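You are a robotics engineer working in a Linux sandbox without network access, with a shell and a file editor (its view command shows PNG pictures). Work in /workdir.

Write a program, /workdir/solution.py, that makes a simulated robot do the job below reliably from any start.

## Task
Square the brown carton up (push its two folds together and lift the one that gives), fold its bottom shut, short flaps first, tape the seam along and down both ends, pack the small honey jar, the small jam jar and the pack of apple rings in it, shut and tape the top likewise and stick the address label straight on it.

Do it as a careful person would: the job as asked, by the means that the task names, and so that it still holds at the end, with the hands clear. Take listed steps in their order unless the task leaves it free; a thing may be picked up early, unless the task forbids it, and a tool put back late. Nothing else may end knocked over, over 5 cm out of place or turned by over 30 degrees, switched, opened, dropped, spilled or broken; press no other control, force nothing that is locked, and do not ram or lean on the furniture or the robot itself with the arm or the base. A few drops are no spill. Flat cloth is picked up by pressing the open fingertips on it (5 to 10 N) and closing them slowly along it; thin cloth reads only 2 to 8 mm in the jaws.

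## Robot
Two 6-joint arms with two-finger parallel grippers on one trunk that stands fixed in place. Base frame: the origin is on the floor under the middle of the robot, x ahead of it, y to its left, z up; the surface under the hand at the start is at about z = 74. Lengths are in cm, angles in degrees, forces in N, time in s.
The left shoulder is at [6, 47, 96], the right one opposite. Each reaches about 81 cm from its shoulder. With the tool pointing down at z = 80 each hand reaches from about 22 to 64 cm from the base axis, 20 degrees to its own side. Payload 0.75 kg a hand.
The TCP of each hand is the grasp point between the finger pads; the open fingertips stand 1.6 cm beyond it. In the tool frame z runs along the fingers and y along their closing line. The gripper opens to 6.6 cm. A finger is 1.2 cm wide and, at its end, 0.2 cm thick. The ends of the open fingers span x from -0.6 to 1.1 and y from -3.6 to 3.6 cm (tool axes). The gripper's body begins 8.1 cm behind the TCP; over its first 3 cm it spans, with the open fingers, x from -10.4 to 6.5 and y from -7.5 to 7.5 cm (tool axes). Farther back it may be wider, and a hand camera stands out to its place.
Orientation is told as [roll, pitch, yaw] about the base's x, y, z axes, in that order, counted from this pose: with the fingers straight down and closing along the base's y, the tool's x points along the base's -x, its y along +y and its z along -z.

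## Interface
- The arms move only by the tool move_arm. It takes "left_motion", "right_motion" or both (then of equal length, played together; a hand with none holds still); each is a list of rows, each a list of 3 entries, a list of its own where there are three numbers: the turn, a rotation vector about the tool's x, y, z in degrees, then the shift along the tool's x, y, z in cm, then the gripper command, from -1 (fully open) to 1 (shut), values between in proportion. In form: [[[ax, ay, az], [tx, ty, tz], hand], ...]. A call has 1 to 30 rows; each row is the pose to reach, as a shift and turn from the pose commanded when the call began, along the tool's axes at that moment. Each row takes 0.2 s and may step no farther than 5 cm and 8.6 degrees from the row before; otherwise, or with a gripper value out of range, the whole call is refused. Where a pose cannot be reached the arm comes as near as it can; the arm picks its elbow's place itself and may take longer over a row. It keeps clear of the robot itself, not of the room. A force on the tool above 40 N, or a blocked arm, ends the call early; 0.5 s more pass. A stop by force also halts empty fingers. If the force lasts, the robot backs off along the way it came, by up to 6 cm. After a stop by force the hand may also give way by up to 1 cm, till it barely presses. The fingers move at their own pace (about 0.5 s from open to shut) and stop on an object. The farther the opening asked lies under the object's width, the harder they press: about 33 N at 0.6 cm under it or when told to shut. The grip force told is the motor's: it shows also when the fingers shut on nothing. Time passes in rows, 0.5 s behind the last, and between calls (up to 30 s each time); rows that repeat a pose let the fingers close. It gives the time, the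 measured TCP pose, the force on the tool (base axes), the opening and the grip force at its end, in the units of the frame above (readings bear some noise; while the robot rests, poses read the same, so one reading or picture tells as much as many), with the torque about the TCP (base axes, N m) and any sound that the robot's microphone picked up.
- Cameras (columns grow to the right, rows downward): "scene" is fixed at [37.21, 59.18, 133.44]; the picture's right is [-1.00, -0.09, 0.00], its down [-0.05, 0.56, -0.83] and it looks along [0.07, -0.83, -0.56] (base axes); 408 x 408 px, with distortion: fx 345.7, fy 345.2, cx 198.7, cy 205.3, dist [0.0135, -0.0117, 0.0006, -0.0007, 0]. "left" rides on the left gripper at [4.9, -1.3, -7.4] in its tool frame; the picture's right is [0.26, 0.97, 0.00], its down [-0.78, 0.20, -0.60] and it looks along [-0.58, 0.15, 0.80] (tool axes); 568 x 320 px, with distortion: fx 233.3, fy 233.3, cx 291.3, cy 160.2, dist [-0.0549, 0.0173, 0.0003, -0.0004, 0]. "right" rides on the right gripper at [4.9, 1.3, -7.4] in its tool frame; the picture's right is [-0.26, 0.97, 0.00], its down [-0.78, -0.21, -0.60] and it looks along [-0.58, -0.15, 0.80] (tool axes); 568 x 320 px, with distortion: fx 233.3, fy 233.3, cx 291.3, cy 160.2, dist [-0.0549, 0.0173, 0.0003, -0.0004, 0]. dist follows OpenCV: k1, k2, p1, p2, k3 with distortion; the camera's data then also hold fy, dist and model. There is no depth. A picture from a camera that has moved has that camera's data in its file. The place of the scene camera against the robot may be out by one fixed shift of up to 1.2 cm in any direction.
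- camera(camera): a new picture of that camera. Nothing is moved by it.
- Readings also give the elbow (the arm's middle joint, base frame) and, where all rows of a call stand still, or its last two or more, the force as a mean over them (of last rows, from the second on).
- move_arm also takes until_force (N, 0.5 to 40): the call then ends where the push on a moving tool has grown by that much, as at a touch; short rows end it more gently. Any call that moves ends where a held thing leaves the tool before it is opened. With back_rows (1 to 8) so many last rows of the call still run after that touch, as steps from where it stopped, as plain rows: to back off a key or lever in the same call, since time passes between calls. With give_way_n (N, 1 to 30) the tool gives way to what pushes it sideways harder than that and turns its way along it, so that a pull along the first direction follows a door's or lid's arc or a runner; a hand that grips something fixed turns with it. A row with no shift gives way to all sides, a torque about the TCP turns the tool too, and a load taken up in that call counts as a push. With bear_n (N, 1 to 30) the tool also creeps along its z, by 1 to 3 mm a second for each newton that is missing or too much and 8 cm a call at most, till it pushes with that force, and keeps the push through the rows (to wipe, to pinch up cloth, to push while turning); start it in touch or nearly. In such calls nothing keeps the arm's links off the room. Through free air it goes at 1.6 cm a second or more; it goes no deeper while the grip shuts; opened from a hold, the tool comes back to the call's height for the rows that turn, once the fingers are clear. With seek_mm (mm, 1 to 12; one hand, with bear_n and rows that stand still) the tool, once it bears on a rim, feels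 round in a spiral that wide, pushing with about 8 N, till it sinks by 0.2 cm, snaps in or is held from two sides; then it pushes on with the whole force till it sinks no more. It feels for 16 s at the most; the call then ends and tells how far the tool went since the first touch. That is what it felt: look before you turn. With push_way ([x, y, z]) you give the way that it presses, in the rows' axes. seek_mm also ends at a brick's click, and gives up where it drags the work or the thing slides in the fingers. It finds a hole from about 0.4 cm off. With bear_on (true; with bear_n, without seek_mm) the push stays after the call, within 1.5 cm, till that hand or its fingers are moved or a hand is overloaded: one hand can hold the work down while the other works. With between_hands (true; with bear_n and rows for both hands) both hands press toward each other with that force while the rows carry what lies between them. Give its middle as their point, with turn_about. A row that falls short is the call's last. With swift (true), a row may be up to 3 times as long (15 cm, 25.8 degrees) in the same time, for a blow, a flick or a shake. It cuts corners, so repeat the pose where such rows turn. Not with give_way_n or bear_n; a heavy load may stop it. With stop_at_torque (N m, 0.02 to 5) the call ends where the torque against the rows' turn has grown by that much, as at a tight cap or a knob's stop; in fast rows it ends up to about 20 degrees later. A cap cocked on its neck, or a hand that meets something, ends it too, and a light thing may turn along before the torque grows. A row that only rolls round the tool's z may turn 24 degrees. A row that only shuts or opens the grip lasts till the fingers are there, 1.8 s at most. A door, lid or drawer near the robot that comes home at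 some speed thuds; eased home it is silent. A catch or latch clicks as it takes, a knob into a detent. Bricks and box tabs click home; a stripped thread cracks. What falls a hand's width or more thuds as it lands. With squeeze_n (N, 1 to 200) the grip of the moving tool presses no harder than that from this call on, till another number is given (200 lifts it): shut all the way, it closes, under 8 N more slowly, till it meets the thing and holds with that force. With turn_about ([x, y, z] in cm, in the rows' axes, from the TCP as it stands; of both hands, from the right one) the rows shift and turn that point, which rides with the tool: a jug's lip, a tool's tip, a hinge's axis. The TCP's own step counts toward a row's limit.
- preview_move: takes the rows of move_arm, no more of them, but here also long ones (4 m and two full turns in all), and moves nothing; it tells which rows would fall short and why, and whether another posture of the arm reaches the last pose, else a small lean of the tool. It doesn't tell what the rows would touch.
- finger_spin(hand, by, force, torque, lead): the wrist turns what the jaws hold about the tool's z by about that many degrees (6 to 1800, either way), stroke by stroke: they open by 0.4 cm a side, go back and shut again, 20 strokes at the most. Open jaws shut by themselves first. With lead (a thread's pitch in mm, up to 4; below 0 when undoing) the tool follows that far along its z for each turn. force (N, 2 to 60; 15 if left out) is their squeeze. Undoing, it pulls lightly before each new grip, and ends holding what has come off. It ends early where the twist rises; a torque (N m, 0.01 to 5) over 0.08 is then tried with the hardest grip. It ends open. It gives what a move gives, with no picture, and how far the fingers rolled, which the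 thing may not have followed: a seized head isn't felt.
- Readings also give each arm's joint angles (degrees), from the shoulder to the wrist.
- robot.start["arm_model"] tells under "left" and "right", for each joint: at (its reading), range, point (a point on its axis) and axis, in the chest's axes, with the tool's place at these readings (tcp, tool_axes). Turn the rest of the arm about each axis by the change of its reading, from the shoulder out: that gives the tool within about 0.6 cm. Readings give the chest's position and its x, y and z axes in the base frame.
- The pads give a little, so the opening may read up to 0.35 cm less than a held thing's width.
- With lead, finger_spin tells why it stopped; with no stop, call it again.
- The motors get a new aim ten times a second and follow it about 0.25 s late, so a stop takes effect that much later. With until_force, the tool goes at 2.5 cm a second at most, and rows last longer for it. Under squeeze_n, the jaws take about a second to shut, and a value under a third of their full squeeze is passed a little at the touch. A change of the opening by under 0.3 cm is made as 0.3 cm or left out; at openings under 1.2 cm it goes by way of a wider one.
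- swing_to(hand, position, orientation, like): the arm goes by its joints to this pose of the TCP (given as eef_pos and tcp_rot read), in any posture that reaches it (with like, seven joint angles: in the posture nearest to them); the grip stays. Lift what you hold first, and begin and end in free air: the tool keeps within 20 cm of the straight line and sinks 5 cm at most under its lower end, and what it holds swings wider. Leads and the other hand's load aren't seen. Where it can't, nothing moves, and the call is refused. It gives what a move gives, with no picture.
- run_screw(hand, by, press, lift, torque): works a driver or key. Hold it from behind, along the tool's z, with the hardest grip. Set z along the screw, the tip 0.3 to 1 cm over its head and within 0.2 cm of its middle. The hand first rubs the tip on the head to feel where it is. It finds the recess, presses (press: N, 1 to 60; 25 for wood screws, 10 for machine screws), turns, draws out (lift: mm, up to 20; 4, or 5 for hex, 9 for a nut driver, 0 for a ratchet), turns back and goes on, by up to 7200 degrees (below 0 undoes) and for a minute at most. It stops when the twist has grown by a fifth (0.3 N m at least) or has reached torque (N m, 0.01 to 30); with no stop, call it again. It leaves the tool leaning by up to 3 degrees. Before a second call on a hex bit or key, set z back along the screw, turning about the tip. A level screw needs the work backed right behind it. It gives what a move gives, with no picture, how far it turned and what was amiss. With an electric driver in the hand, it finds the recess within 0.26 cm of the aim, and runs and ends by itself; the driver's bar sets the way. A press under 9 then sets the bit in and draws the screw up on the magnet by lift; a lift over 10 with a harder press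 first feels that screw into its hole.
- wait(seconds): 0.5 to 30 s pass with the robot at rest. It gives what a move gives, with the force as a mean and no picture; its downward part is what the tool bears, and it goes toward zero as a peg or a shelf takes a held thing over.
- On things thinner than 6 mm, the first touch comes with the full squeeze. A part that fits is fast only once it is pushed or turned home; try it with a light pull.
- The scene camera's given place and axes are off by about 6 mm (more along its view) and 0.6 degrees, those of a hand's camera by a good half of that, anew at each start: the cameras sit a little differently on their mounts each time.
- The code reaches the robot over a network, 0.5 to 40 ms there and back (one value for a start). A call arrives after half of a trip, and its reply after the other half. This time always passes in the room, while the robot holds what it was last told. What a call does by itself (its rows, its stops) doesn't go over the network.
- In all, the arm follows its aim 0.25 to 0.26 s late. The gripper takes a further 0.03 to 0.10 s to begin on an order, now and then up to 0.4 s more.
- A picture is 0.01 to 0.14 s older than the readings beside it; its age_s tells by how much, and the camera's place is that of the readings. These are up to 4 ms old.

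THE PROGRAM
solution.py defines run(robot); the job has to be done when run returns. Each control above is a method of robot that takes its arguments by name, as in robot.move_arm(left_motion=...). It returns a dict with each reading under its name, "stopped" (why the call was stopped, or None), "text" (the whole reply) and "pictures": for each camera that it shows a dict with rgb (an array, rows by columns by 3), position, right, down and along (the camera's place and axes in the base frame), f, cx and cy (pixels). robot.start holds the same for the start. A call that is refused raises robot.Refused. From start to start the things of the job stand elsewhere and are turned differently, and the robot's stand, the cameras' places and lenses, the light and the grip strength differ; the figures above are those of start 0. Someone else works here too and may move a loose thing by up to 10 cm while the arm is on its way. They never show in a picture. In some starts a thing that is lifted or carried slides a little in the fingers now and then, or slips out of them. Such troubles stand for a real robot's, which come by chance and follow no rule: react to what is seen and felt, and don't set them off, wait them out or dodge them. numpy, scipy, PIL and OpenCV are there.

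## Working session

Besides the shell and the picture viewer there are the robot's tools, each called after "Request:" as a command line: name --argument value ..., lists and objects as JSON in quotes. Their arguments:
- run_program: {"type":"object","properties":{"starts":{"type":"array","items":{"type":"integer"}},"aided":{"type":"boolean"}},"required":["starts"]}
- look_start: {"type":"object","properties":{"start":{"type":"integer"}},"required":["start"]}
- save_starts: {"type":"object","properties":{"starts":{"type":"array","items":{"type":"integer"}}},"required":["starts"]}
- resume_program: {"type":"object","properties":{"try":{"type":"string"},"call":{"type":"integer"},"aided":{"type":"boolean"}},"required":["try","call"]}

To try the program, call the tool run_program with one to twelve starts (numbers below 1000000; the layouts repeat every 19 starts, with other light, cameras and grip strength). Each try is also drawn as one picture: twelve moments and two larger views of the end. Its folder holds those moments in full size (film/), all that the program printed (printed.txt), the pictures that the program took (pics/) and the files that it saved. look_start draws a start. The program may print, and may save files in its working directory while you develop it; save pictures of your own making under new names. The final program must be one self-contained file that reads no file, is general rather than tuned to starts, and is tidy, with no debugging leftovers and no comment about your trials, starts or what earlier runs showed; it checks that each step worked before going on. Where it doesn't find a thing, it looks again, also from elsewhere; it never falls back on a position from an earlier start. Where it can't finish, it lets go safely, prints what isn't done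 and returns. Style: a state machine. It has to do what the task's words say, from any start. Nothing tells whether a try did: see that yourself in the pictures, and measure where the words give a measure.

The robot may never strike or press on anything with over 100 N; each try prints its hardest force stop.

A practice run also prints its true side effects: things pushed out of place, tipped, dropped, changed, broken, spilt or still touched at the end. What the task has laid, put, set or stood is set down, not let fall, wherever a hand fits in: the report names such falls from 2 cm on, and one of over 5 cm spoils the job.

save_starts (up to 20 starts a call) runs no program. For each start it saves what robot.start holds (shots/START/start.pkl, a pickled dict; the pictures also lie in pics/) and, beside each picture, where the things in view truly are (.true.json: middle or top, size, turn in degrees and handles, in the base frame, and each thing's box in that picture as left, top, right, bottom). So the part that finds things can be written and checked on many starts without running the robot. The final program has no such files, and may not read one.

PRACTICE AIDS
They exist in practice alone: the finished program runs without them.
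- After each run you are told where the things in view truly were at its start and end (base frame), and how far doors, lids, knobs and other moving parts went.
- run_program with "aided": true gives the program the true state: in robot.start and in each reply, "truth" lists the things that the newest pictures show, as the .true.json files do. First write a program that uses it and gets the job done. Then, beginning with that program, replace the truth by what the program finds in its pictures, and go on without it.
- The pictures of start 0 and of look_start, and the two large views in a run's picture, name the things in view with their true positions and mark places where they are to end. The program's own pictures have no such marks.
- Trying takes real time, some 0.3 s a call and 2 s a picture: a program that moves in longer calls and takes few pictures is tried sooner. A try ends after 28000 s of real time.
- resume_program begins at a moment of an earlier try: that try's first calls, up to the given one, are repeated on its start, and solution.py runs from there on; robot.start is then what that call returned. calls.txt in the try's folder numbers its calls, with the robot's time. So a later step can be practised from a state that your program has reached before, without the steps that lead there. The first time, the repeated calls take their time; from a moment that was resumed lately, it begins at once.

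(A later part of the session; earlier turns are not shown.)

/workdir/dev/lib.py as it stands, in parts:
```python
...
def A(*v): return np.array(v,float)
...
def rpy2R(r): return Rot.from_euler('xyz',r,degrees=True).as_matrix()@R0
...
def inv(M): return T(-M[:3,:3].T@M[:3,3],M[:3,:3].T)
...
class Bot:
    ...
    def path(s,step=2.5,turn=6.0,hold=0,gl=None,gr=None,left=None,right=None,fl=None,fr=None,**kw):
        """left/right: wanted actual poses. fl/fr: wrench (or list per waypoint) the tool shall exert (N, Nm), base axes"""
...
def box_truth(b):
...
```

```bash
mkdir -p /workdir/dev/src; cd /workdir/dev/src; cat > a_geometry.py <<'E'
"""Square up a carton, tape its bottom, pack it, tape its top and label it.

Lengths are in cm, angles in degrees and forces in N; poses are 4x4 matrices in the base frame.
The carton's frame has u along the seam, w across it and z up.
"""
import cv2
import numpy as np
from scipy.spatial.transform import Rotation

X, Y, Z = np.eye(3)
TABLE = 74.0
HANDS = ("left", "right")


# ---------------------------------------------------------------- geometry

def vec(*values):
    return np.array(values, float)


def unit(v):
    return np.asarray(v, float) / np.linalg.norm(v)


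def sin(a):
    return np.sin(np.radians(a))


def cos(a):
    return np.cos(np.radians(a))


def wrap(a, period=360):
    return (a + period / 2) % period - period / 2


def heading(v):
    return np.degrees(np.arctan2(v[1], v[0]))


def rx(a):
    c, s = cos(a), sin(a)
    return np.array([[1, 0, 0], [0, c, -s], [0, s, c]])


def ry(a):
    c, s = cos(a), sin(a)
    return np.array([[c, 0, s], [0, 1, 0], [-s, 0, c]])


def rz(a):
    c, s = cos(a), sin(a)
    return np.array([[c, -s, 0], [s, c, 0], [0, 0, 1]])


def from_rotvec(v):
    return cv2.Rodrigues(np.radians(np.asarray(v, float)))[0]


def to_rotvec(R):
    return Rotation.from_matrix(R).as_rotvec(degrees=True)


def pose(p=(0, 0, 0), R=None):
    M = np.eye(4)
    M[:3, 3] = p
    if R is not None:
        M[:3, :3] = R
    return M


def planar(x, y, yaw, z=TABLE):
    return pose((x, y, z), rz(yaw))


def twist(v):
    """The pose for three shifts and a rotation vector."""
    return pose(v[:3], from_rotvec(v[3:]))


def inverse(M):
    return pose(-M[:3, :3].T @ M[:3, 3], M[:3, :3].T)


def apply(M, points):
    return np.asarray(points, float) @ M[:3, :3].T + M[:3, 3]


def shifted(M, d):
    return pose(M[:3, 3] + d, M[:3, :3])


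def backed(M, d):
    """The tool pose M drawn back along its fingers."""
    return shifted(M, -d * M[:3, 2])


def about(point, axis, angle):
    R = from_rotvec(unit(axis) * angle)
    return pose(point - R @ point, R)


def blend(A, B, s):
    turn = to_rotvec(A[:3, :3].T @ B[:3, :3])
    return pose(A[:3, 3] + (B[:3, 3] - A[:3, 3]) * s, A[:3, :3] @ from_rotvec(turn * s))


def distance(A, B):
    """Length and angle between two poses."""
    trace = np.trace(A[:3, :3].T @ B[:3, :3])
    return np.linalg.norm(A[:3, 3] - B[:3, 3]), np.degrees(np.arccos(np.clip((trace - 1) / 2, -1, 1)))


def aim(z, x):
    """The orientation whose z lies along z and whose x lies nearest to x."""
    z = unit(z)
    x = unit(x - z * np.dot(x, z))
    return np.column_stack([x, np.cross(z, x), z])


def grid(xs, ys, zs):
    return np.array(np.meshgrid(xs, ys, zs), float).reshape(3, -1).T


E
cat > c_vision.py <<'E'
# ---------------------------------------------------------------- vision

def ramp(value, zero, one):
    return np.clip((value - zero) / (one - zero), 0, 1)


class Picture:
    """An undistorted picture, with a map for each of the colours that the things have."""

    def __init__(self, eye, data, white=None):
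        self.eye = eye
        self.K = np.array([[data["f"], 0, data["cx"]], [0, data.get("fy", data["f"]), data["cy"]], [0, 0, 1]])
        rgb = np.asarray(data["rgb"], np.float32)
        self.size = rgb.shape[1::-1]
        lens = np.asarray(data.get("dist", np.zeros(5)), float)
        u, v = cv2.initUndistortRectifyMap(self.K, lens, None, self.K, self.size, cv2.CV_32FC1)
        self.rgb = cv2.GaussianBlur(cv2.remap(rgb, u, v, cv2.INTER_LINEAR, borderMode=cv2.BORDER_REPLICATE), (0, 0), 0.7)
        left, _, right = np.linalg.svd(np.column_stack([data["right"], data["down"], data["along"]]))
        self.told = pose(data["position"], left @ right)
        self.pose = self.told
        self.white = self.table_colour(white)
        self.maps = self.colour_maps()

    def table_colour(self, known):
        """The pale table gives the white balance; without enough of it in view only the exposure is renewed."""
        pixels, seen = self.project(grid(np.arange(30, 62), np.arange(-50, 40), [TABLE]))
        found = self.sample(self.rgb, pixels[seen][None])[0] if seen.any() else np.zeros((0, 3))
        found = found / (1 if known is None else known / known.mean())
        pale = found[np.ptp(found, axis=1) < (0.25 if known is None else 0.12) * found.mean(1)]
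        pale = pale[(pale.mean(1) > 70) & (pale.max(1) < 250)]
        if len(pale) < 40:
            level = np.percentile(self.rgb, 95)
            return np.full(3, level) if known is None else known / known.mean() * level
        white = np.median(pale[pale.mean(1) > 0.8 * np.percentile(pale.mean(1), 80)], axis=0)
        return white if known is None else known / known.mean() * white.mean()

    def colour_maps(self):
        light = np.log(self.rgb / self.white + 0.02)
        red, yellow = light[..., 0] - light[..., 1], light[..., 1] - light[..., 2]
        level = np.exp(light).max(2)
        vivid = np.hypot(red, yellow)
        hue = np.degrees(np.arctan2(yellow, red))
        lit = ramp(level, 0.10, 0.18)
        dark = np.maximum(1 - lit, ramp(level, 0.50, 0.40) * ramp(vivid, 0.24, 0.16))
        warm = lit * ramp(hue, 20, 32) * ramp(hue, 82, 72)
        maps = {
            "dark": dark,
            "card": warm * ramp(vivid, 0.17, 0.32),
            "orange": warm * ramp(vivid, 0.40, 0.60),
            "red": lit * ramp(red, 0.30, 0.50) * ramp(hue, 30, 18),
            "yellow": lit * ramp(yellow, 0.45, 0.70) * ramp(hue, 62, 70) * ramp(hue, 100, 92),
            "green": lit * ramp(red, -0.08, -0.20) * ramp(yellow, 0.10, 0.30),
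            "blue": lit * ramp(red, -0.10, -0.25) * ramp(yellow, -0.10, -0.22),
            "cream": ramp(level, 0.45, 0.6) * ramp(yellow, 0.08, 0.15) * ramp(yellow, 0.5, 0.4) * ramp(red, 0.10, 0.05),
            "white": ramp(level, 0.50, 0.70) * ramp(vivid, 0.22, 0.12),
        }
        return {name: values.astype(np.float32) for name, values in maps.items()}

    def project(self, points, camera=None):
        """Pixels of the points, and which of them lie in the picture."""
        local = apply(inverse(self.pose if camera is None else camera), points)
        pixels = local[..., :2] / np.maximum(local[..., 2:], 0.1) * self.K[[0, 1], [0, 1]] + self.K[:2, 2]
        return pixels, (local[..., 2] > 1) & (pixels > 3).all(-1) & (pixels < vec(*self.size) - 4).all(-1)

    def rays(self, pixels):
        flat = (pixels - self.K[:2, 2]) / self.K[[0, 1], [0, 1]]
        return np.column_stack([flat, np.ones(len(flat))]) @ self.pose[:3, :3].T

    @staticmethod
    def sample(image, pixels):
        pixels = np.clip(pixels, -9, 9999).astype(np.float32)
        return cv2.remap(image, pixels[..., 0], pixels[..., 1], cv2.INTER_LINEAR, borderMode=cv2.BORDER_REPLICATE)


class Prism:
    """A convex part of a thing: an outline drawn out along z, with sample points on its edges."""

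    def __init__(self, outline, low, high, colour, spacing=0.6):
        self.colour = colour
        outline = np.asarray(outline, float)
        lower, upper = [np.column_stack([outline, np.full(len(outline), z)]) for z in (low, high)]
        sides = np.cross(np.roll(lower, -1, 0) - lower, Z)
        self.normals = np.vstack([sides / np.linalg.norm(sides, axis=1)[:, None], Z, -Z])
        self.offsets = np.r_[(self.normals[:-2] * lower).sum(1), high, -low]
        points, tangents = [], []
        for a, b in zip(np.vstack([lower, upper, lower]), np.vstack([np.roll(lower, -1, 0), np.roll(upper, -1, 0), upper])):
            count = round(np.linalg.norm(b - a) / spacing + 0.1 * (len(outline) > 4))
            if count > 1 or len(outline) > 4:
                count = max(count, 1)
                points += [a + (b - a) * (i + 0.5) / count for i in range(count)]
                tangents += [unit(b - a)] * count
        self.points, self.tangents = np.array(points), np.array(tangents)

    def depth(self, place, origin, rays):
        """How far along each ray the part begins; infinite where the ray misses it."""
        normals = self.normals @ place[:3, :3].T
        room = self.offsets + normals @ (place[:3, 3] - origin)
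        slope = rays @ normals.T
        with np.errstate(divide="ignore", invalid="ignore"):
            reach = room / slope
        enter = np.where(slope < 0, reach, 0).max(1)
        leave = np.where(slope > 0, reach, np.inf).min(1)
        return np.where(enter < leave, enter, np.inf)


def block(xs, ys, zs, colour, spacing=0.6):
    return Prism([(xs[0], ys[0]), (xs[1], ys[0]), (xs[1], ys[1]), (xs[0], ys[1])], *zs, colour, spacing)


def drum(x, y, radius, zs, colour):
    return Prism([(x + radius * cos(a), y + radius * sin(a)) for a in range(0, 360, 12)], *zs, colour)


def outline_points(picture, parts, places):
    """The edge samples at which this picture should show one colour of the thing ending.

    Returns for each its part, its place on that part, its pixel and the outward normal there.
    """
    owner = np.concatenate([np.full(len(part.points), i) for i, part in enumerate(parts)])
    local = np.vstack([part.points for part in parts])
    world = np.vstack([apply(M, part.points) for part, M in zip(parts, places)])
    along = np.vstack([part.tangents @ M[:3, :3].T for part, M in zip(parts, places)])
    pixels, seen = picture.project(world)
    way = picture.project(world + 0.05 * along)[0] - pixels
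    length = np.linalg.norm(way, axis=1)
    own = apply(inverse(picture.pose), world)[:, 2]
    seen &= length > 0.2 * 0.05 * picture.K[0, 0] / np.maximum(own, 1)
    owner, local, pixels, own = owner[seen], local[seen], pixels[seen], own[seen]
    normal = (way[seen] / length[seen, None]) @ vec([0, 1], [-1, 0])
    colours = np.array([part.colour for part in parts] + [""])

    def front(offset):
        rays = picture.rays(pixels + offset)
        depths = np.array([part.depth(M, picture.pose[:3, 3], rays) for part, M in zip(parts, places)])
        return np.where(np.isfinite(depths.min(0)), depths.argmin(0), -1), depths.min(0)

    (a, depth_a), (b, depth_b) = front(-0.3 * normal), front(0.3 * normal)
    flip = (b == owner) & (a != owner)
    normal[flip] *= -1
    inner, outer = np.where(flip, b, a), np.where(flip, a, b)
    keep = (inner == owner) & (colours[outer] != colours[inner]) & (np.minimum(depth_a, depth_b) > own - 1.2)
    keep &= (colours[owner] != "hidden") & (colours[outer] != "hidden")
    return owner[keep], local[keep], pixels[keep], normal[keep]


def match_edges(picture, colour, pixels, normals, reach):
    """Along each normal: where the colour ends, how clearly it does, and whether that spot is open to view."""
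    steps = np.arange(-reach - 4, reach + 4.1, 0.5)
    lines = pixels[:, None] + normals[:, None] * steps[:, None]
    rgb = np.log(picture.sample(picture.rgb, lines) + 20)
    change = np.zeros(lines.shape[:2])
    change[:, 1:-1] = np.linalg.norm(rgb[:, 2:] - rgb[:, :-2], axis=2)
    dark = picture.sample(picture.maps["dark"], lines)
    outside = (lines < 1).any(2) | (lines > vec(*picture.size) - 2).any(2)

    def side(values, way):
        return np.mean([np.roll(values, -way * k, 1) for k in (3, 4, 5, 6)], axis=0)

    if colour == "plain":
        score = np.minimum(change / 0.06, 1 + change)
        blocked = np.maximum(dark, outside)
    else:
        own = picture.sample(picture.maps[colour], lines)
        score = (side(own, -1) - side(own, 1)) * (0.7 + 0.3 * np.minimum(change / 0.08, 1))
        blocked = outside * 1.0 if colour in ("white", "dark") else np.maximum(dark, outside)
    free = 1 - np.maximum(side(blocked, 1), side(blocked, -1))
    score = score * free * (abs(steps) <= reach)
    best = (score * (1 - 0.3 * (steps / reach) ** 2)).argmax(1)
    rows = np.arange(len(best))[:, None]
    near = np.clip(best[:, None] + np.arange(-3, 4), 0, len(steps) - 1)
    weight = np.maximum(change[rows, near] - 0.6 * change[rows, near].max(1, keepdims=True), 1e-9)
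    offset = (weight * steps[near]).sum(1) / weight.sum(1)
    return offset, np.minimum(score[rows[:, 0], best], 1), free[:, len(steps) // 2] > 0.7


def find_edges(picture, parts, places, reach):
    owner, local, pixels, normals = outline_points(picture, parts, places)
    offset, clarity, open_view = np.zeros(len(owner)), np.zeros(len(owner)), np.zeros(len(owner), bool)
    for colour in {parts[i].colour for i in owner}:
        chosen = np.array([parts[i].colour == colour for i in owner])
        offset[chosen], clarity[chosen], open_view[chosen] = match_edges(picture, colour, pixels[chosen], normals[chosen], reach)
    return dict(owner=owner, local=local, normals=normals, target=pixels + normals * offset[:, None],
                offset=offset, clarity=clarity, open_view=open_view)


def fit(parts, model, start, spread, pictures, cameras, reaches=(14, 9, 6, 4, 3, 3)):
    """Bring a model's outline onto the pictures.

    model(x) gives the parts' poses and cameras(x) those of the pictures; start and spread are the prior
    for x (spread may be a covariance). Returns x, its covariance and, for each picture, how many of the
    outline's samples were found and how many were open to view.
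    """
    x, spread = np.array(start, float), np.asarray(spread, float)
    prior = np.linalg.inv(spread if spread.ndim == 2 else np.diag(spread ** 2))

    def misses(x, edges):
        places, out = np.array(model(x)), []
        for picture, camera, e in zip(pictures, cameras(x), edges):
            M = places[e["owner"]]
            world = np.einsum("nij,nj->ni", M[:, :3, :3], e["local"]) + M[:, :3, 3]
            out.append(((picture.project(world, camera)[0] - e["target"]) * e["normals"]).sum(1))
        return np.concatenate(out)

    def look(reach):
        for picture, camera in zip(pictures, cameras(x)):
            picture.pose = camera
        return [find_edges(picture, parts, model(x), reach) for picture in pictures]

    for reach in reaches:
        edges = look(reach)
        trust = ramp(np.concatenate([e["clarity"] for e in edges]), 0.25, 0.6)
        miss = misses(x, edges)
        slopes = np.column_stack([(misses(x + 0.01 * d, edges) - miss) / 0.01 for d in np.eye(len(x))])
        step = np.zeros(len(x))
        for scale in np.maximum(vec(1, 0.6, 0.35, 0.25) * reach, 0.8):
            weight = trust / (1 + ((miss + slopes @ step) / scale) ** 2) ** 2 / max(2.0, reach / 2) ** 2
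            information = slopes.T @ (slopes * weight[:, None]) + prior
            step = -np.linalg.solve(information, slopes.T @ (weight * miss) + prior @ (x - start))
        x += step
    support = [(int(((e["clarity"] > 0.3) & (abs(e["offset"]) < 2)).sum()), int(e["open_view"].sum())) for e in look(3)]
    return x, np.linalg.inv(information), support


# ---------------------------------------------------------------- the things

CARD = 0.35
FLAP = 7.15
HINGE = (4.8, 4.42)  # height of the long and of the short flaps' creases over the middle of the walls


def carton_parts():
    parts = []
    for i in range(4):
        half = (10.0, 7.0)[i % 2]
        parts.append(block((-half, half), (-HINGE[i % 2], HINGE[i % 2]), (-CARD, 0), "card", 0.8))
        parts += [block((-half + (0.05, 0.39)[i % 2], half - (0.05, 0.39)[i % 2]), (0, FLAP), (-CARD / 2, CARD / 2), "card", 0.8)] * 2
    return parts


CARTON = carton_parts()


def carton_places(M, corner, upper, lower):
    """Poses of the walls and flaps. M lies in the middle of the tube with y along it, corner is the
    angle between the walls, upper and lower are the angles of the flaps toward +y and -y."""
    c, s = cos(corner), sin(corner)
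    places = []
    walls = [((-7 * c, 0, -7 * s), 0), ((10, 0, 0), corner), ((7 * c, 0, 7 * s), 180), ((-10, 0, 0), 180 + corner)]
    for i, (middle, turn) in enumerate(walls):
        wall = M @ pose(middle, ry(-turn))
        places += [wall, wall @ pose((0, HINGE[i % 2], -CARD / 2), rx(upper[i])),
                   wall @ pose((0, -HINGE[i % 2], -CARD / 2), rz(180) @ rx(lower[i]))]
    return places


E
cat > ../vlib.py <<'E'
import sys,glob,pickle,json,os,time,warnings; warnings.simplefilter('ignore')
sys.path.insert(0,'/workdir/dev')
for f in sorted(glob.glob('/workdir/dev/src/[a-e]_*.py')): exec(compile(open(f).read(),f,'exec'))
np.set_printoptions(precision=2,suppress=True,linewidth=170)
import lib as L
def loadlog(r): return pickle.load(open(glob.glob('/workdir/runs/%s*/log.pkl'%r)[0],'rb'))
def alltruth(log):
    d={}
    for e in log:
        for t in e['reply'].get('truth',[]): d[t['name']]=t
    return d
class TB:
    def __init__(s,tr): s.truth=list(tr.values()) if isinstance(tr,dict) else tr
def draw(p,parts,places,s=2,reach=3):
    im=cv2.resize(np.clip(255*(p.rgb[...,::-1]/255)**.8,0,255).astype('uint8'),None,fx=s,fy=s,interpolation=cv2.INTER_CUBIC)
    e=find_edges(p,parts,places,reach)
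    for t,n,o,c,v in zip(e['target'],e['normals'],e['offset'],e['clarity'],e['open_view']):
        q=(t-n*o+.5)*s-.5; cv2.circle(im,(int(round(q[0])),int(round(q[1]))),1,(0,255,0) if c>.3 and abs(o)<2 else (0,0,255) if v else (255,128,0),-1)
    return im
def sheet(ims,c,name='a'):
    H=max(i.shape[0] for i in ims); W=max(i.shape[1] for i in ims)
    ims=[np.pad(i,((0,H-i.shape[0]),(0,W-i.shape[1]),(0,0))) for i in ims]; ims+=[ims[0]*0]*(-len(ims)%c)
    cv2.imwrite('/workdir/view/%s.png'%name,np.vstack([np.hstack(ims[i:i+c]) for i in range(0,len(ims),c)]))
PAL=dict(dark=(60,60,60),card=(40,90,150),orange=(0,140,255),red=(0,0,255),yellow=(0,255,255),green=(0,200,0),blue=(255,80,0),cream=(170,255,200),white=(255,255,255))
def classes(p):
    im=np.full(p.rgb.shape,(128,0,128),float)
    for n in('white','dark','card','cream','orange','red','yellow','green','blue'):
        a=p.maps[n][...,None]; im=im*(1-a)+a*np.array(PAL[n])
    return im.astype('uint8')
E
cd /workdir; cat > /tmp/t1.py <<'E'
exec(open('/workdir/dev/vlib.py').read())
ims=[]
for s in(0,6,12,16):
    st=pickle.load(open('/workdir/shots/%d/start.pkl'%s,'rb'))
    for c in('scene',):
        p=Picture(c,st['pictures'][c]); ims.append(np.hstack([p.rgb[...,::-1].astype('uint8'),classes(p)]))
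log=loadlog('051')
for e in log:
    if e['n'] in(218,241,204,170): p=Picture(e['cam'],e['reply']['pictures'][e['cam']]); ims.append(cv2.resize(np.hstack([p.rgb[...,::-1].astype('uint8'),classes(p)]),(816,230)))
sheet([np.vstack([ims[i],ims[i+4]]) for i in range(4)],2)
E
python /tmp/t1.py
```

```text
(no output)
```

View /workdir/view/a.png

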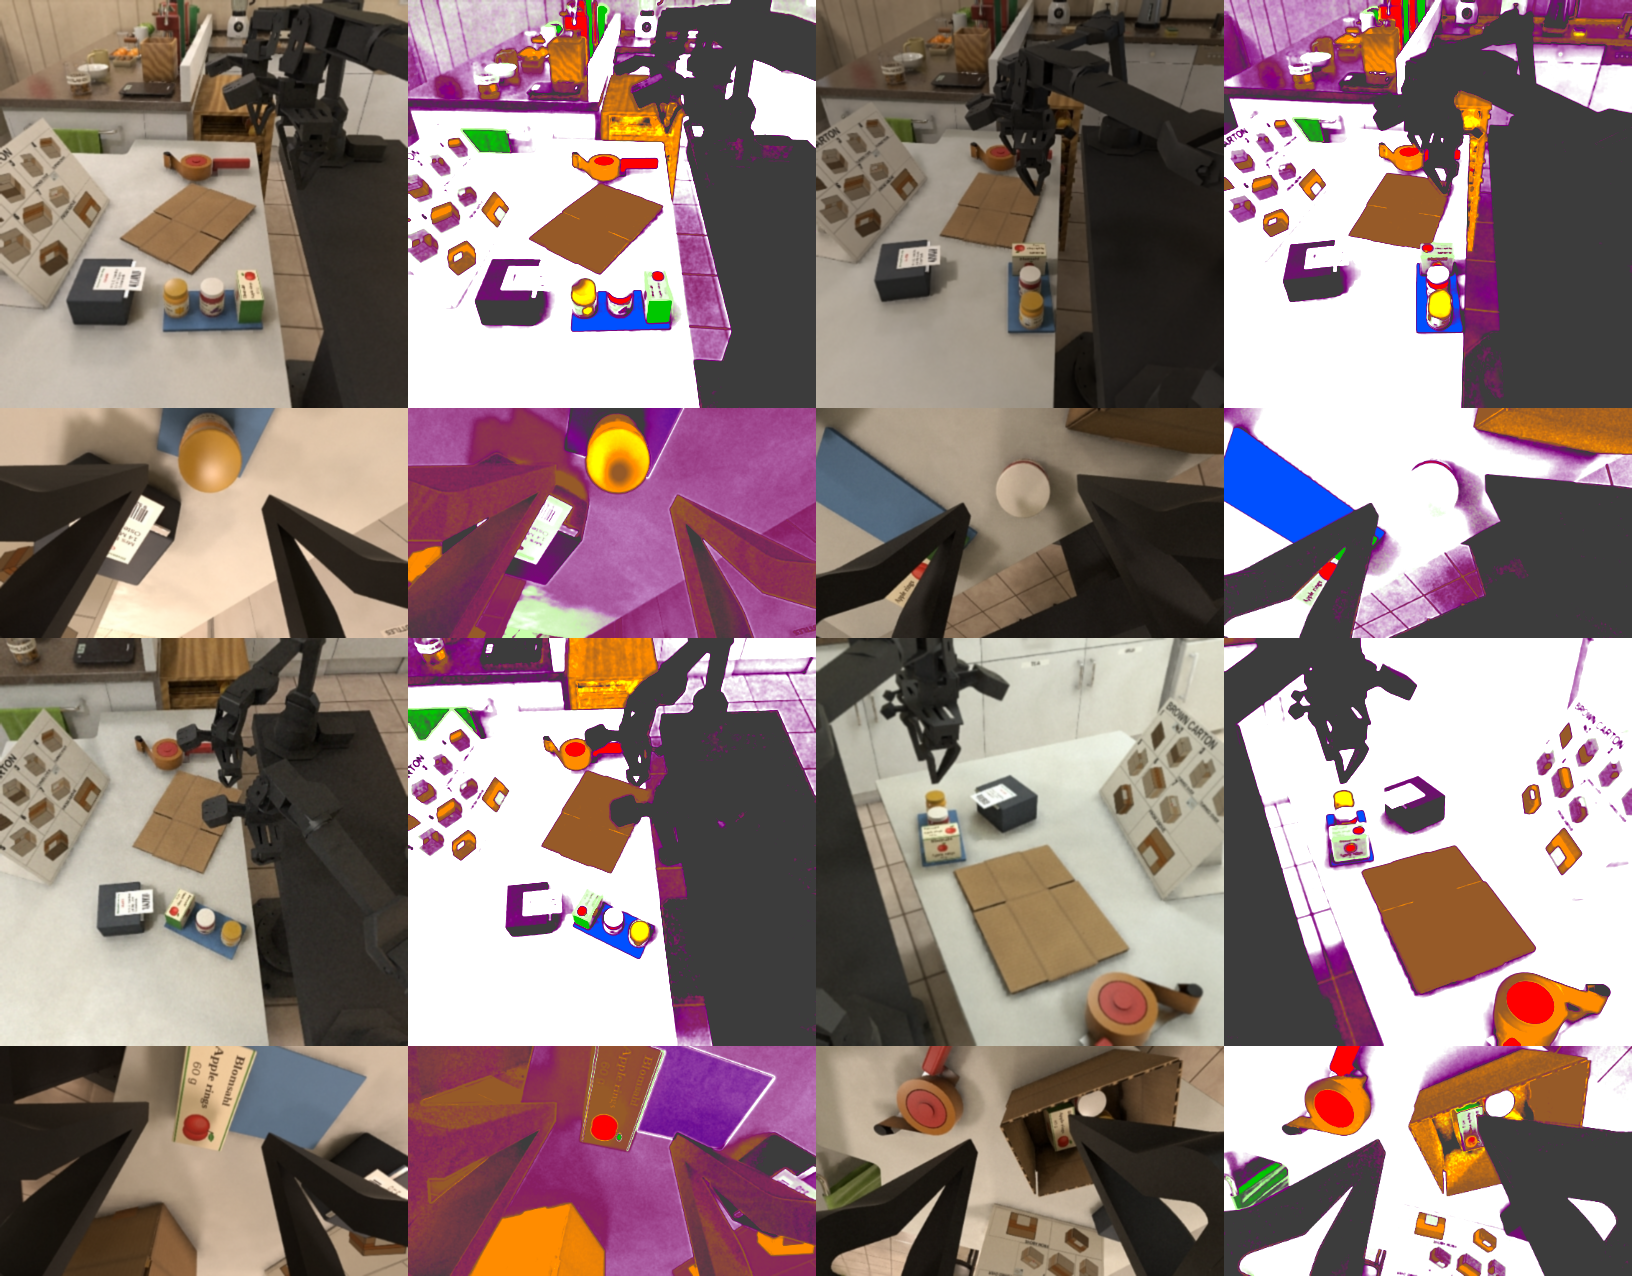

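```bash
cd /workdir; python - <<'E'
s=open('dev/src/c_vision.py').read()
i=s.index("        found = found / (1 if known"); j=s.index("    def colour_maps")
s=s[:i]+'''        if known is None:
            found = found[found.max(1) < 252]
            return np.median(found[found.min(1) >= 0.85 * np.percentile(found.min(1), 85)], axis=0)
        tint = known / known.mean()
        found = found / tint
        pale = found.mean(1)[(np.ptp(found, axis=1) < 0.12 * found.mean(1)) & (found.mean(1) > 70)]
        return tint * (np.percentile(pale, 65) if len(pale) > 40 else np.percentile(self.rgb, 95))

'''+s[j:]
open('dev/src/c_vision.py','w').write(s)
E
cat > /tmp/t2.py <<'E'
exec(open('/workdir/dev/vlib.py').read())
out={};ims=[]
for st in(18,5,13):
    log=loadlog('053_start%d'%st); tr=alltruth(log); B,th=L.box_truth(TB(tr)); M=planar(B[0,3],B[1,3],heading(B[:3,0]),74.594)
    places=carton_places(M,2,[0]*4,[0]*4); white={}; rows=[]; t0=time.time()
    for e in log:
        if e['kind']!='pic': continue
        c=e['cam']; p=Picture(c,e['reply']['pictures'][c],white.get(c)); white.setdefault(c,p.white)
        if c=='scene':
            if e['tag']!='all': continue
            tool=p.told
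        else: tool=pose(e['last'][c+'_eef_pos'],L.rpy2R(e['last'][c+'_tcp_rot']))
        rel=inverse(tool)@p.told
        x,C,sup=fit(CARTON,lambda x:places,np.zeros(6),[1.5]*3+[5 if c!='scene' else 1]*3,[p],lambda x:[tool@twist(x)@rel],(30,22,14,9,6,4,3,3,3))
        q=np.array(e['last'].get(c+'_joint angles',[0]*7))[[0,1,3,4,5,6]]*(L.Kin(c).sg if c!='scene' else 1)
        rows.append((c,q,x,C,sup[0],tool,rel))
        if st==18: print(c[0],q.round(0),x.round(1),np.sqrt(np.diag(C)).round(1),sup[0])
        if st==18 and len(ims)<6: ims.append(draw(p,CARTON,places,1))
    out[st]=rows; print('t',time.time()-t0)
pickle.dump(out,open('/tmp/cal.pkl','wb')); sheet(ims,3)
E
python /tmp/t2.py
```

```text
s [0 0 0 0 0 0] [ 1.3  1.1 -1.3  0.3  0.1 -0.4] [0.8 0.7 0.3 0.4 0.5 0.4] (152, 155)
l [-41.  17.  96. 120. -32.  89.] [-0.3  0.5  0.8 -2.7 -2.4 -0.6] [0.6 0.8 0.1 1.1 1.  0.9] (96, 100)
l [-58.  26.  80. -16.  36. -90.] [-0.  -0.2  0.5 -0.3 -1.   0.5] [0.2 1.  0.3 1.3 0.7 1.3] (97, 101)
l [ -37.   32.   76.  -48.   43. -143.] [-0.6  0.3  1.3  0.3 -2.2 -0.2] [0.2 0.4 0.2 0.6 0.5 0.7] (97, 104)
l [ -70.   50.   32. -150.  -76.  -52.] [-0.3  0.5 -0.2  1.2  1.4 -1. ] [0.5 0.3 0.1 0.4 0.9 0.3] (146, 152)
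l [ -72.   49.   32. -145.  -75.  -58.] [-0.5  0.4  0.1  1.   1.  -0.8] [0.6 0.3 0.1 0.4 1.  0.3] (153, 149)
l [ -56.   42.   43.   -4.   63. -155.] [-0.   0.   0.4  1.  -0.8 -0.5] [0.6 0.6 0.2 1.  1.  0.7] (93, 99)
l [ -60.   24.   88.  -10.   29. -101.] [ 0.  -0.1  0.1 -0.2 -0.3  0.6] [0.3 0.9 0.3 1.2 0.5 1.1] (91, 85)
l [-63.  35.  48.  -3.  80. -50.] [-0.9  0.1 -0.  -1.1 -2.3 -0.8] [0.3 0.4 0.2 0.6 0.5 0.3] (124, 107)
l [-35.  34.  78. -61.  51. -86.] [-1.   0.5  1.  -1.5 -2.4 -0.6] [0.3 1.1 0.1 1.7 0.7 1.9] (69, 75)
l [ -35.   33.   70.  -52.   56. -100.] [-1.4  0.3  1.3 -0.9 -2.1 -0.7] [0.4 1.2 0.1 1.7 0.7 1.8] (95, 105)
l [-74.  38.  53.  15.  74. -50.] [-1.  -0.1 -0.3 -0.8 -2.8 -0.5] [0.2 0.4 0.2 0.6 0.5 0.3] (115, 103)
l [ -65.   33.   61.    8.   50. -148.] [ 1.  -1.1  0.6 -0.5 -2.3 -1.3] [0.4 0.8 0.2 1.2 0.7 0.7] (138, 127)
l [-68.  38.  50.  25.  80.  52.] [-0.5  1.1 -0.3 -2.   0.5 -1.2] [0.2 0.5 0.2 0.9 0.4 0.3] (143, 143)
l [-48.  32.  56. 152. -65.  90.] [-0.9  0.7  0.4 -1.4 -1.7 -0.4] [0.6 0.9 0.4 1.2 1.2 1.2] (114, 113)
l [-46.  36.  43. 150. -77.  86.] [-0.8  0.7  0.9 -0.8 -2.9 -0.8] [0.5 0.9 0.3 1.1 0.9 1. ] (170, 168)
l [-40.  42.  48. -16.  72. 103.] [-0.6  0.7  0.9  0.3  1.7 -0.8] [0.4 0.3 0.3 0.7 0.9 0.5] (96, 102)
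l [ -48.   44.   46.  -26.   62. -112.] [-0.4  0.2  0.8  0.3 -2.3 -0.5] [0.4 0.9 0.2 1.5 0.9 1.2] (77, 77)
l [-53.  27.  72. 158. -46.  84.] [ 0.4 -0.3  1.  -2.5 -3.5 -1. ] [0.5 1.  0.4 1.4 1.1 1.2] (101, 111)
l [ -43.   16.  102.  -55.   20. -133.] [-0.6  0.4  0.6 -0.7 -1.5  0.4] [0.4 0.3 0.2 0.5 0.8 0.6] (102, 110)
l [ -41.   14.   97.  -48.   30. -140.] [-0.7  0.1  0.9 -0.1 -1.5 -0.2] [0.5 0.4 0.2 0.5 0.8 0.7] (103, 111)
r [30. 25. 64. 20. 87. 85.] [-0.3 -0.3  0.5  0.6 -1.8 -0.9] [0.7 0.9 0.3 1.5 1.2 0.9] (84, 85)
r [ 40.   5.  89.  -1.  62. 164.] [-0.   1.   0.7  0.2 -1.7 -1. ] [0.7 0.6 0.3 1.  1.2 0.5] (104, 104)
r [  27.   23.   72. -156.  -81.  -95.] [ 0.  -0.   0.6 -2.1 -2.4 -1.5] [0.6 0.9 0.2 1.5 1.1 1. ] (83, 83)
r [ 34.   8.  98.  16.  53. 111.] [-0.7  0.1  0.5  0.5 -1.2 -1.5] [0.4 0.5 0.2 1.  0.7 0.6] (77, 83)
r [ 37.   5.  96.   9.  56. 114.] [-0.8 -0.1  0.9  0.9 -1.  -0.9] [0.4 0.7 0.2 1.2 0.8 0.6] (91, 91)
r [ 33.  18.  78.  16.  72. 110.] [-0.6  0.1  0.5  0.4 -1.7 -1. ] [0.4 0.6 0.2 1.1 0.7 0.6] (92, 92)
r [39.  7. 86. 13. 76. 70.] [-1.  -0.2  0.6  1.2 -0.2 -1.2] [0.5 0.7 0.3 1.  0.9 0.6] (114, 131)
r [ 50.   7.  98. 156. -54.  35.] [ 0.2  0.4  0.3  0.3  2.1 -1.3] [0.4 0.4 0.2 0.6 0.9 0.3] (114, 114)
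r [  18.   12.   98. -146.  -56.  -54.] [ 0.2  0.4  0.7 -1.6 -0.8 -1.8] [0.3 0.6 0.2 1.  0.8 0.7] (91, 95)
r [  17.    5.  101. -144.  -51.  -56.] [-0.2  0.7  0.8 -0.8 -0.9 -1.6] [0.4 0.4 0.2 0.6 0.8 0.5] (102, 109)
r [  45.   19.   62.  -14.   83. -156.] [-0.6  0.5  0.1 -1.7  0.7 -0.7] [0.7 0.6 0.2 0.9 1.1 0.3] (127, 125)
r [  5.  -1. 112.  48.  58. 104.] [-0.3 -0.3  0.7  0.6 -1.6 -1.6] [0.4 0.5 0.2 0.7 0.8 0.7] (112, 126)
r [ 59.  22.  68. -22. 101. -26.] [ 1.  -1.3  0.7 -0.2 -0.2 -1.5] [0.5 0.5 0.3 0.9 0.7 0.4] (114, 115)
r [ 35.  26.  65.   3.  98. -18.] [-0.   0.3  0.5  2.   1.2 -0.1] [0.6 0.6 0.4 1.1 1.1 0.6] (95, 96)
r [ 34.  29.  56.   6. 107. -15.] [-0.1  0.4  0.8  2.4  1.  -0. ] [0.6 0.6 0.4 1.1 1.1 0.5] (101, 103)
r [ 23.  11.  80.  25.  75. 110.] [-0.5 -0.2  0.4  0.1 -1.6 -1.1] [0.6 1.1 0.2 1.5 0.9 1. ] (94, 94)
r [ 34.  34.  46.   6. 113. -10.] [0.2 0.3 0.5 1.9 0.8 0.1] [0.6 0.7 0.4 1.2 1.2 0.4] (104, 104)
r [  58.   26.   76.  -33.   81. -100.] [ 0.1  0.3  0.3 -0.7  1.6 -0.5] [0.4 0.3 0.2 0.6 0.9 0.4] (92, 97)
r [  57.   22.   84.  -32.   74. -101.] [ 0.1  0.4  0.4 -0.6  1.6 -0.7] [0.4 0.3 0.2 0.6 0.8 0.4] (90, 92)
r [ 59.  20.  81. -36.  78. -96.] [-0.2  0.2  0.6 -0.6  1.3 -1. ] [0.4 0.4 0.2 0.6 0.9 0.4] (101, 107)
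t 3.6745574474334717
t 3.4319052696228027
t 3.6041202545166016
```

```bash
cd /workdir; ls; ls dev dev/src
```

```text
dev
pics
runs
shots
solution.py
start0
view
dev:
__pycache__
crop.py
dry.py
exp_close.py
exp_flap.py
exp_flip.py
exp_fold.py
exp_gun.py
exp_long.py
exp_pack.py
exp_square.py
exp_stand.py
exp_tape.py
exp_top.py
exp_vflip.py
gunlib.py
layouts.py
lib.py
montage.py
show.py
src
sysid.py
sysid2.py
sysid3.py
vlib.py

dev/src:
a_geometry.py
c_vision.py
```

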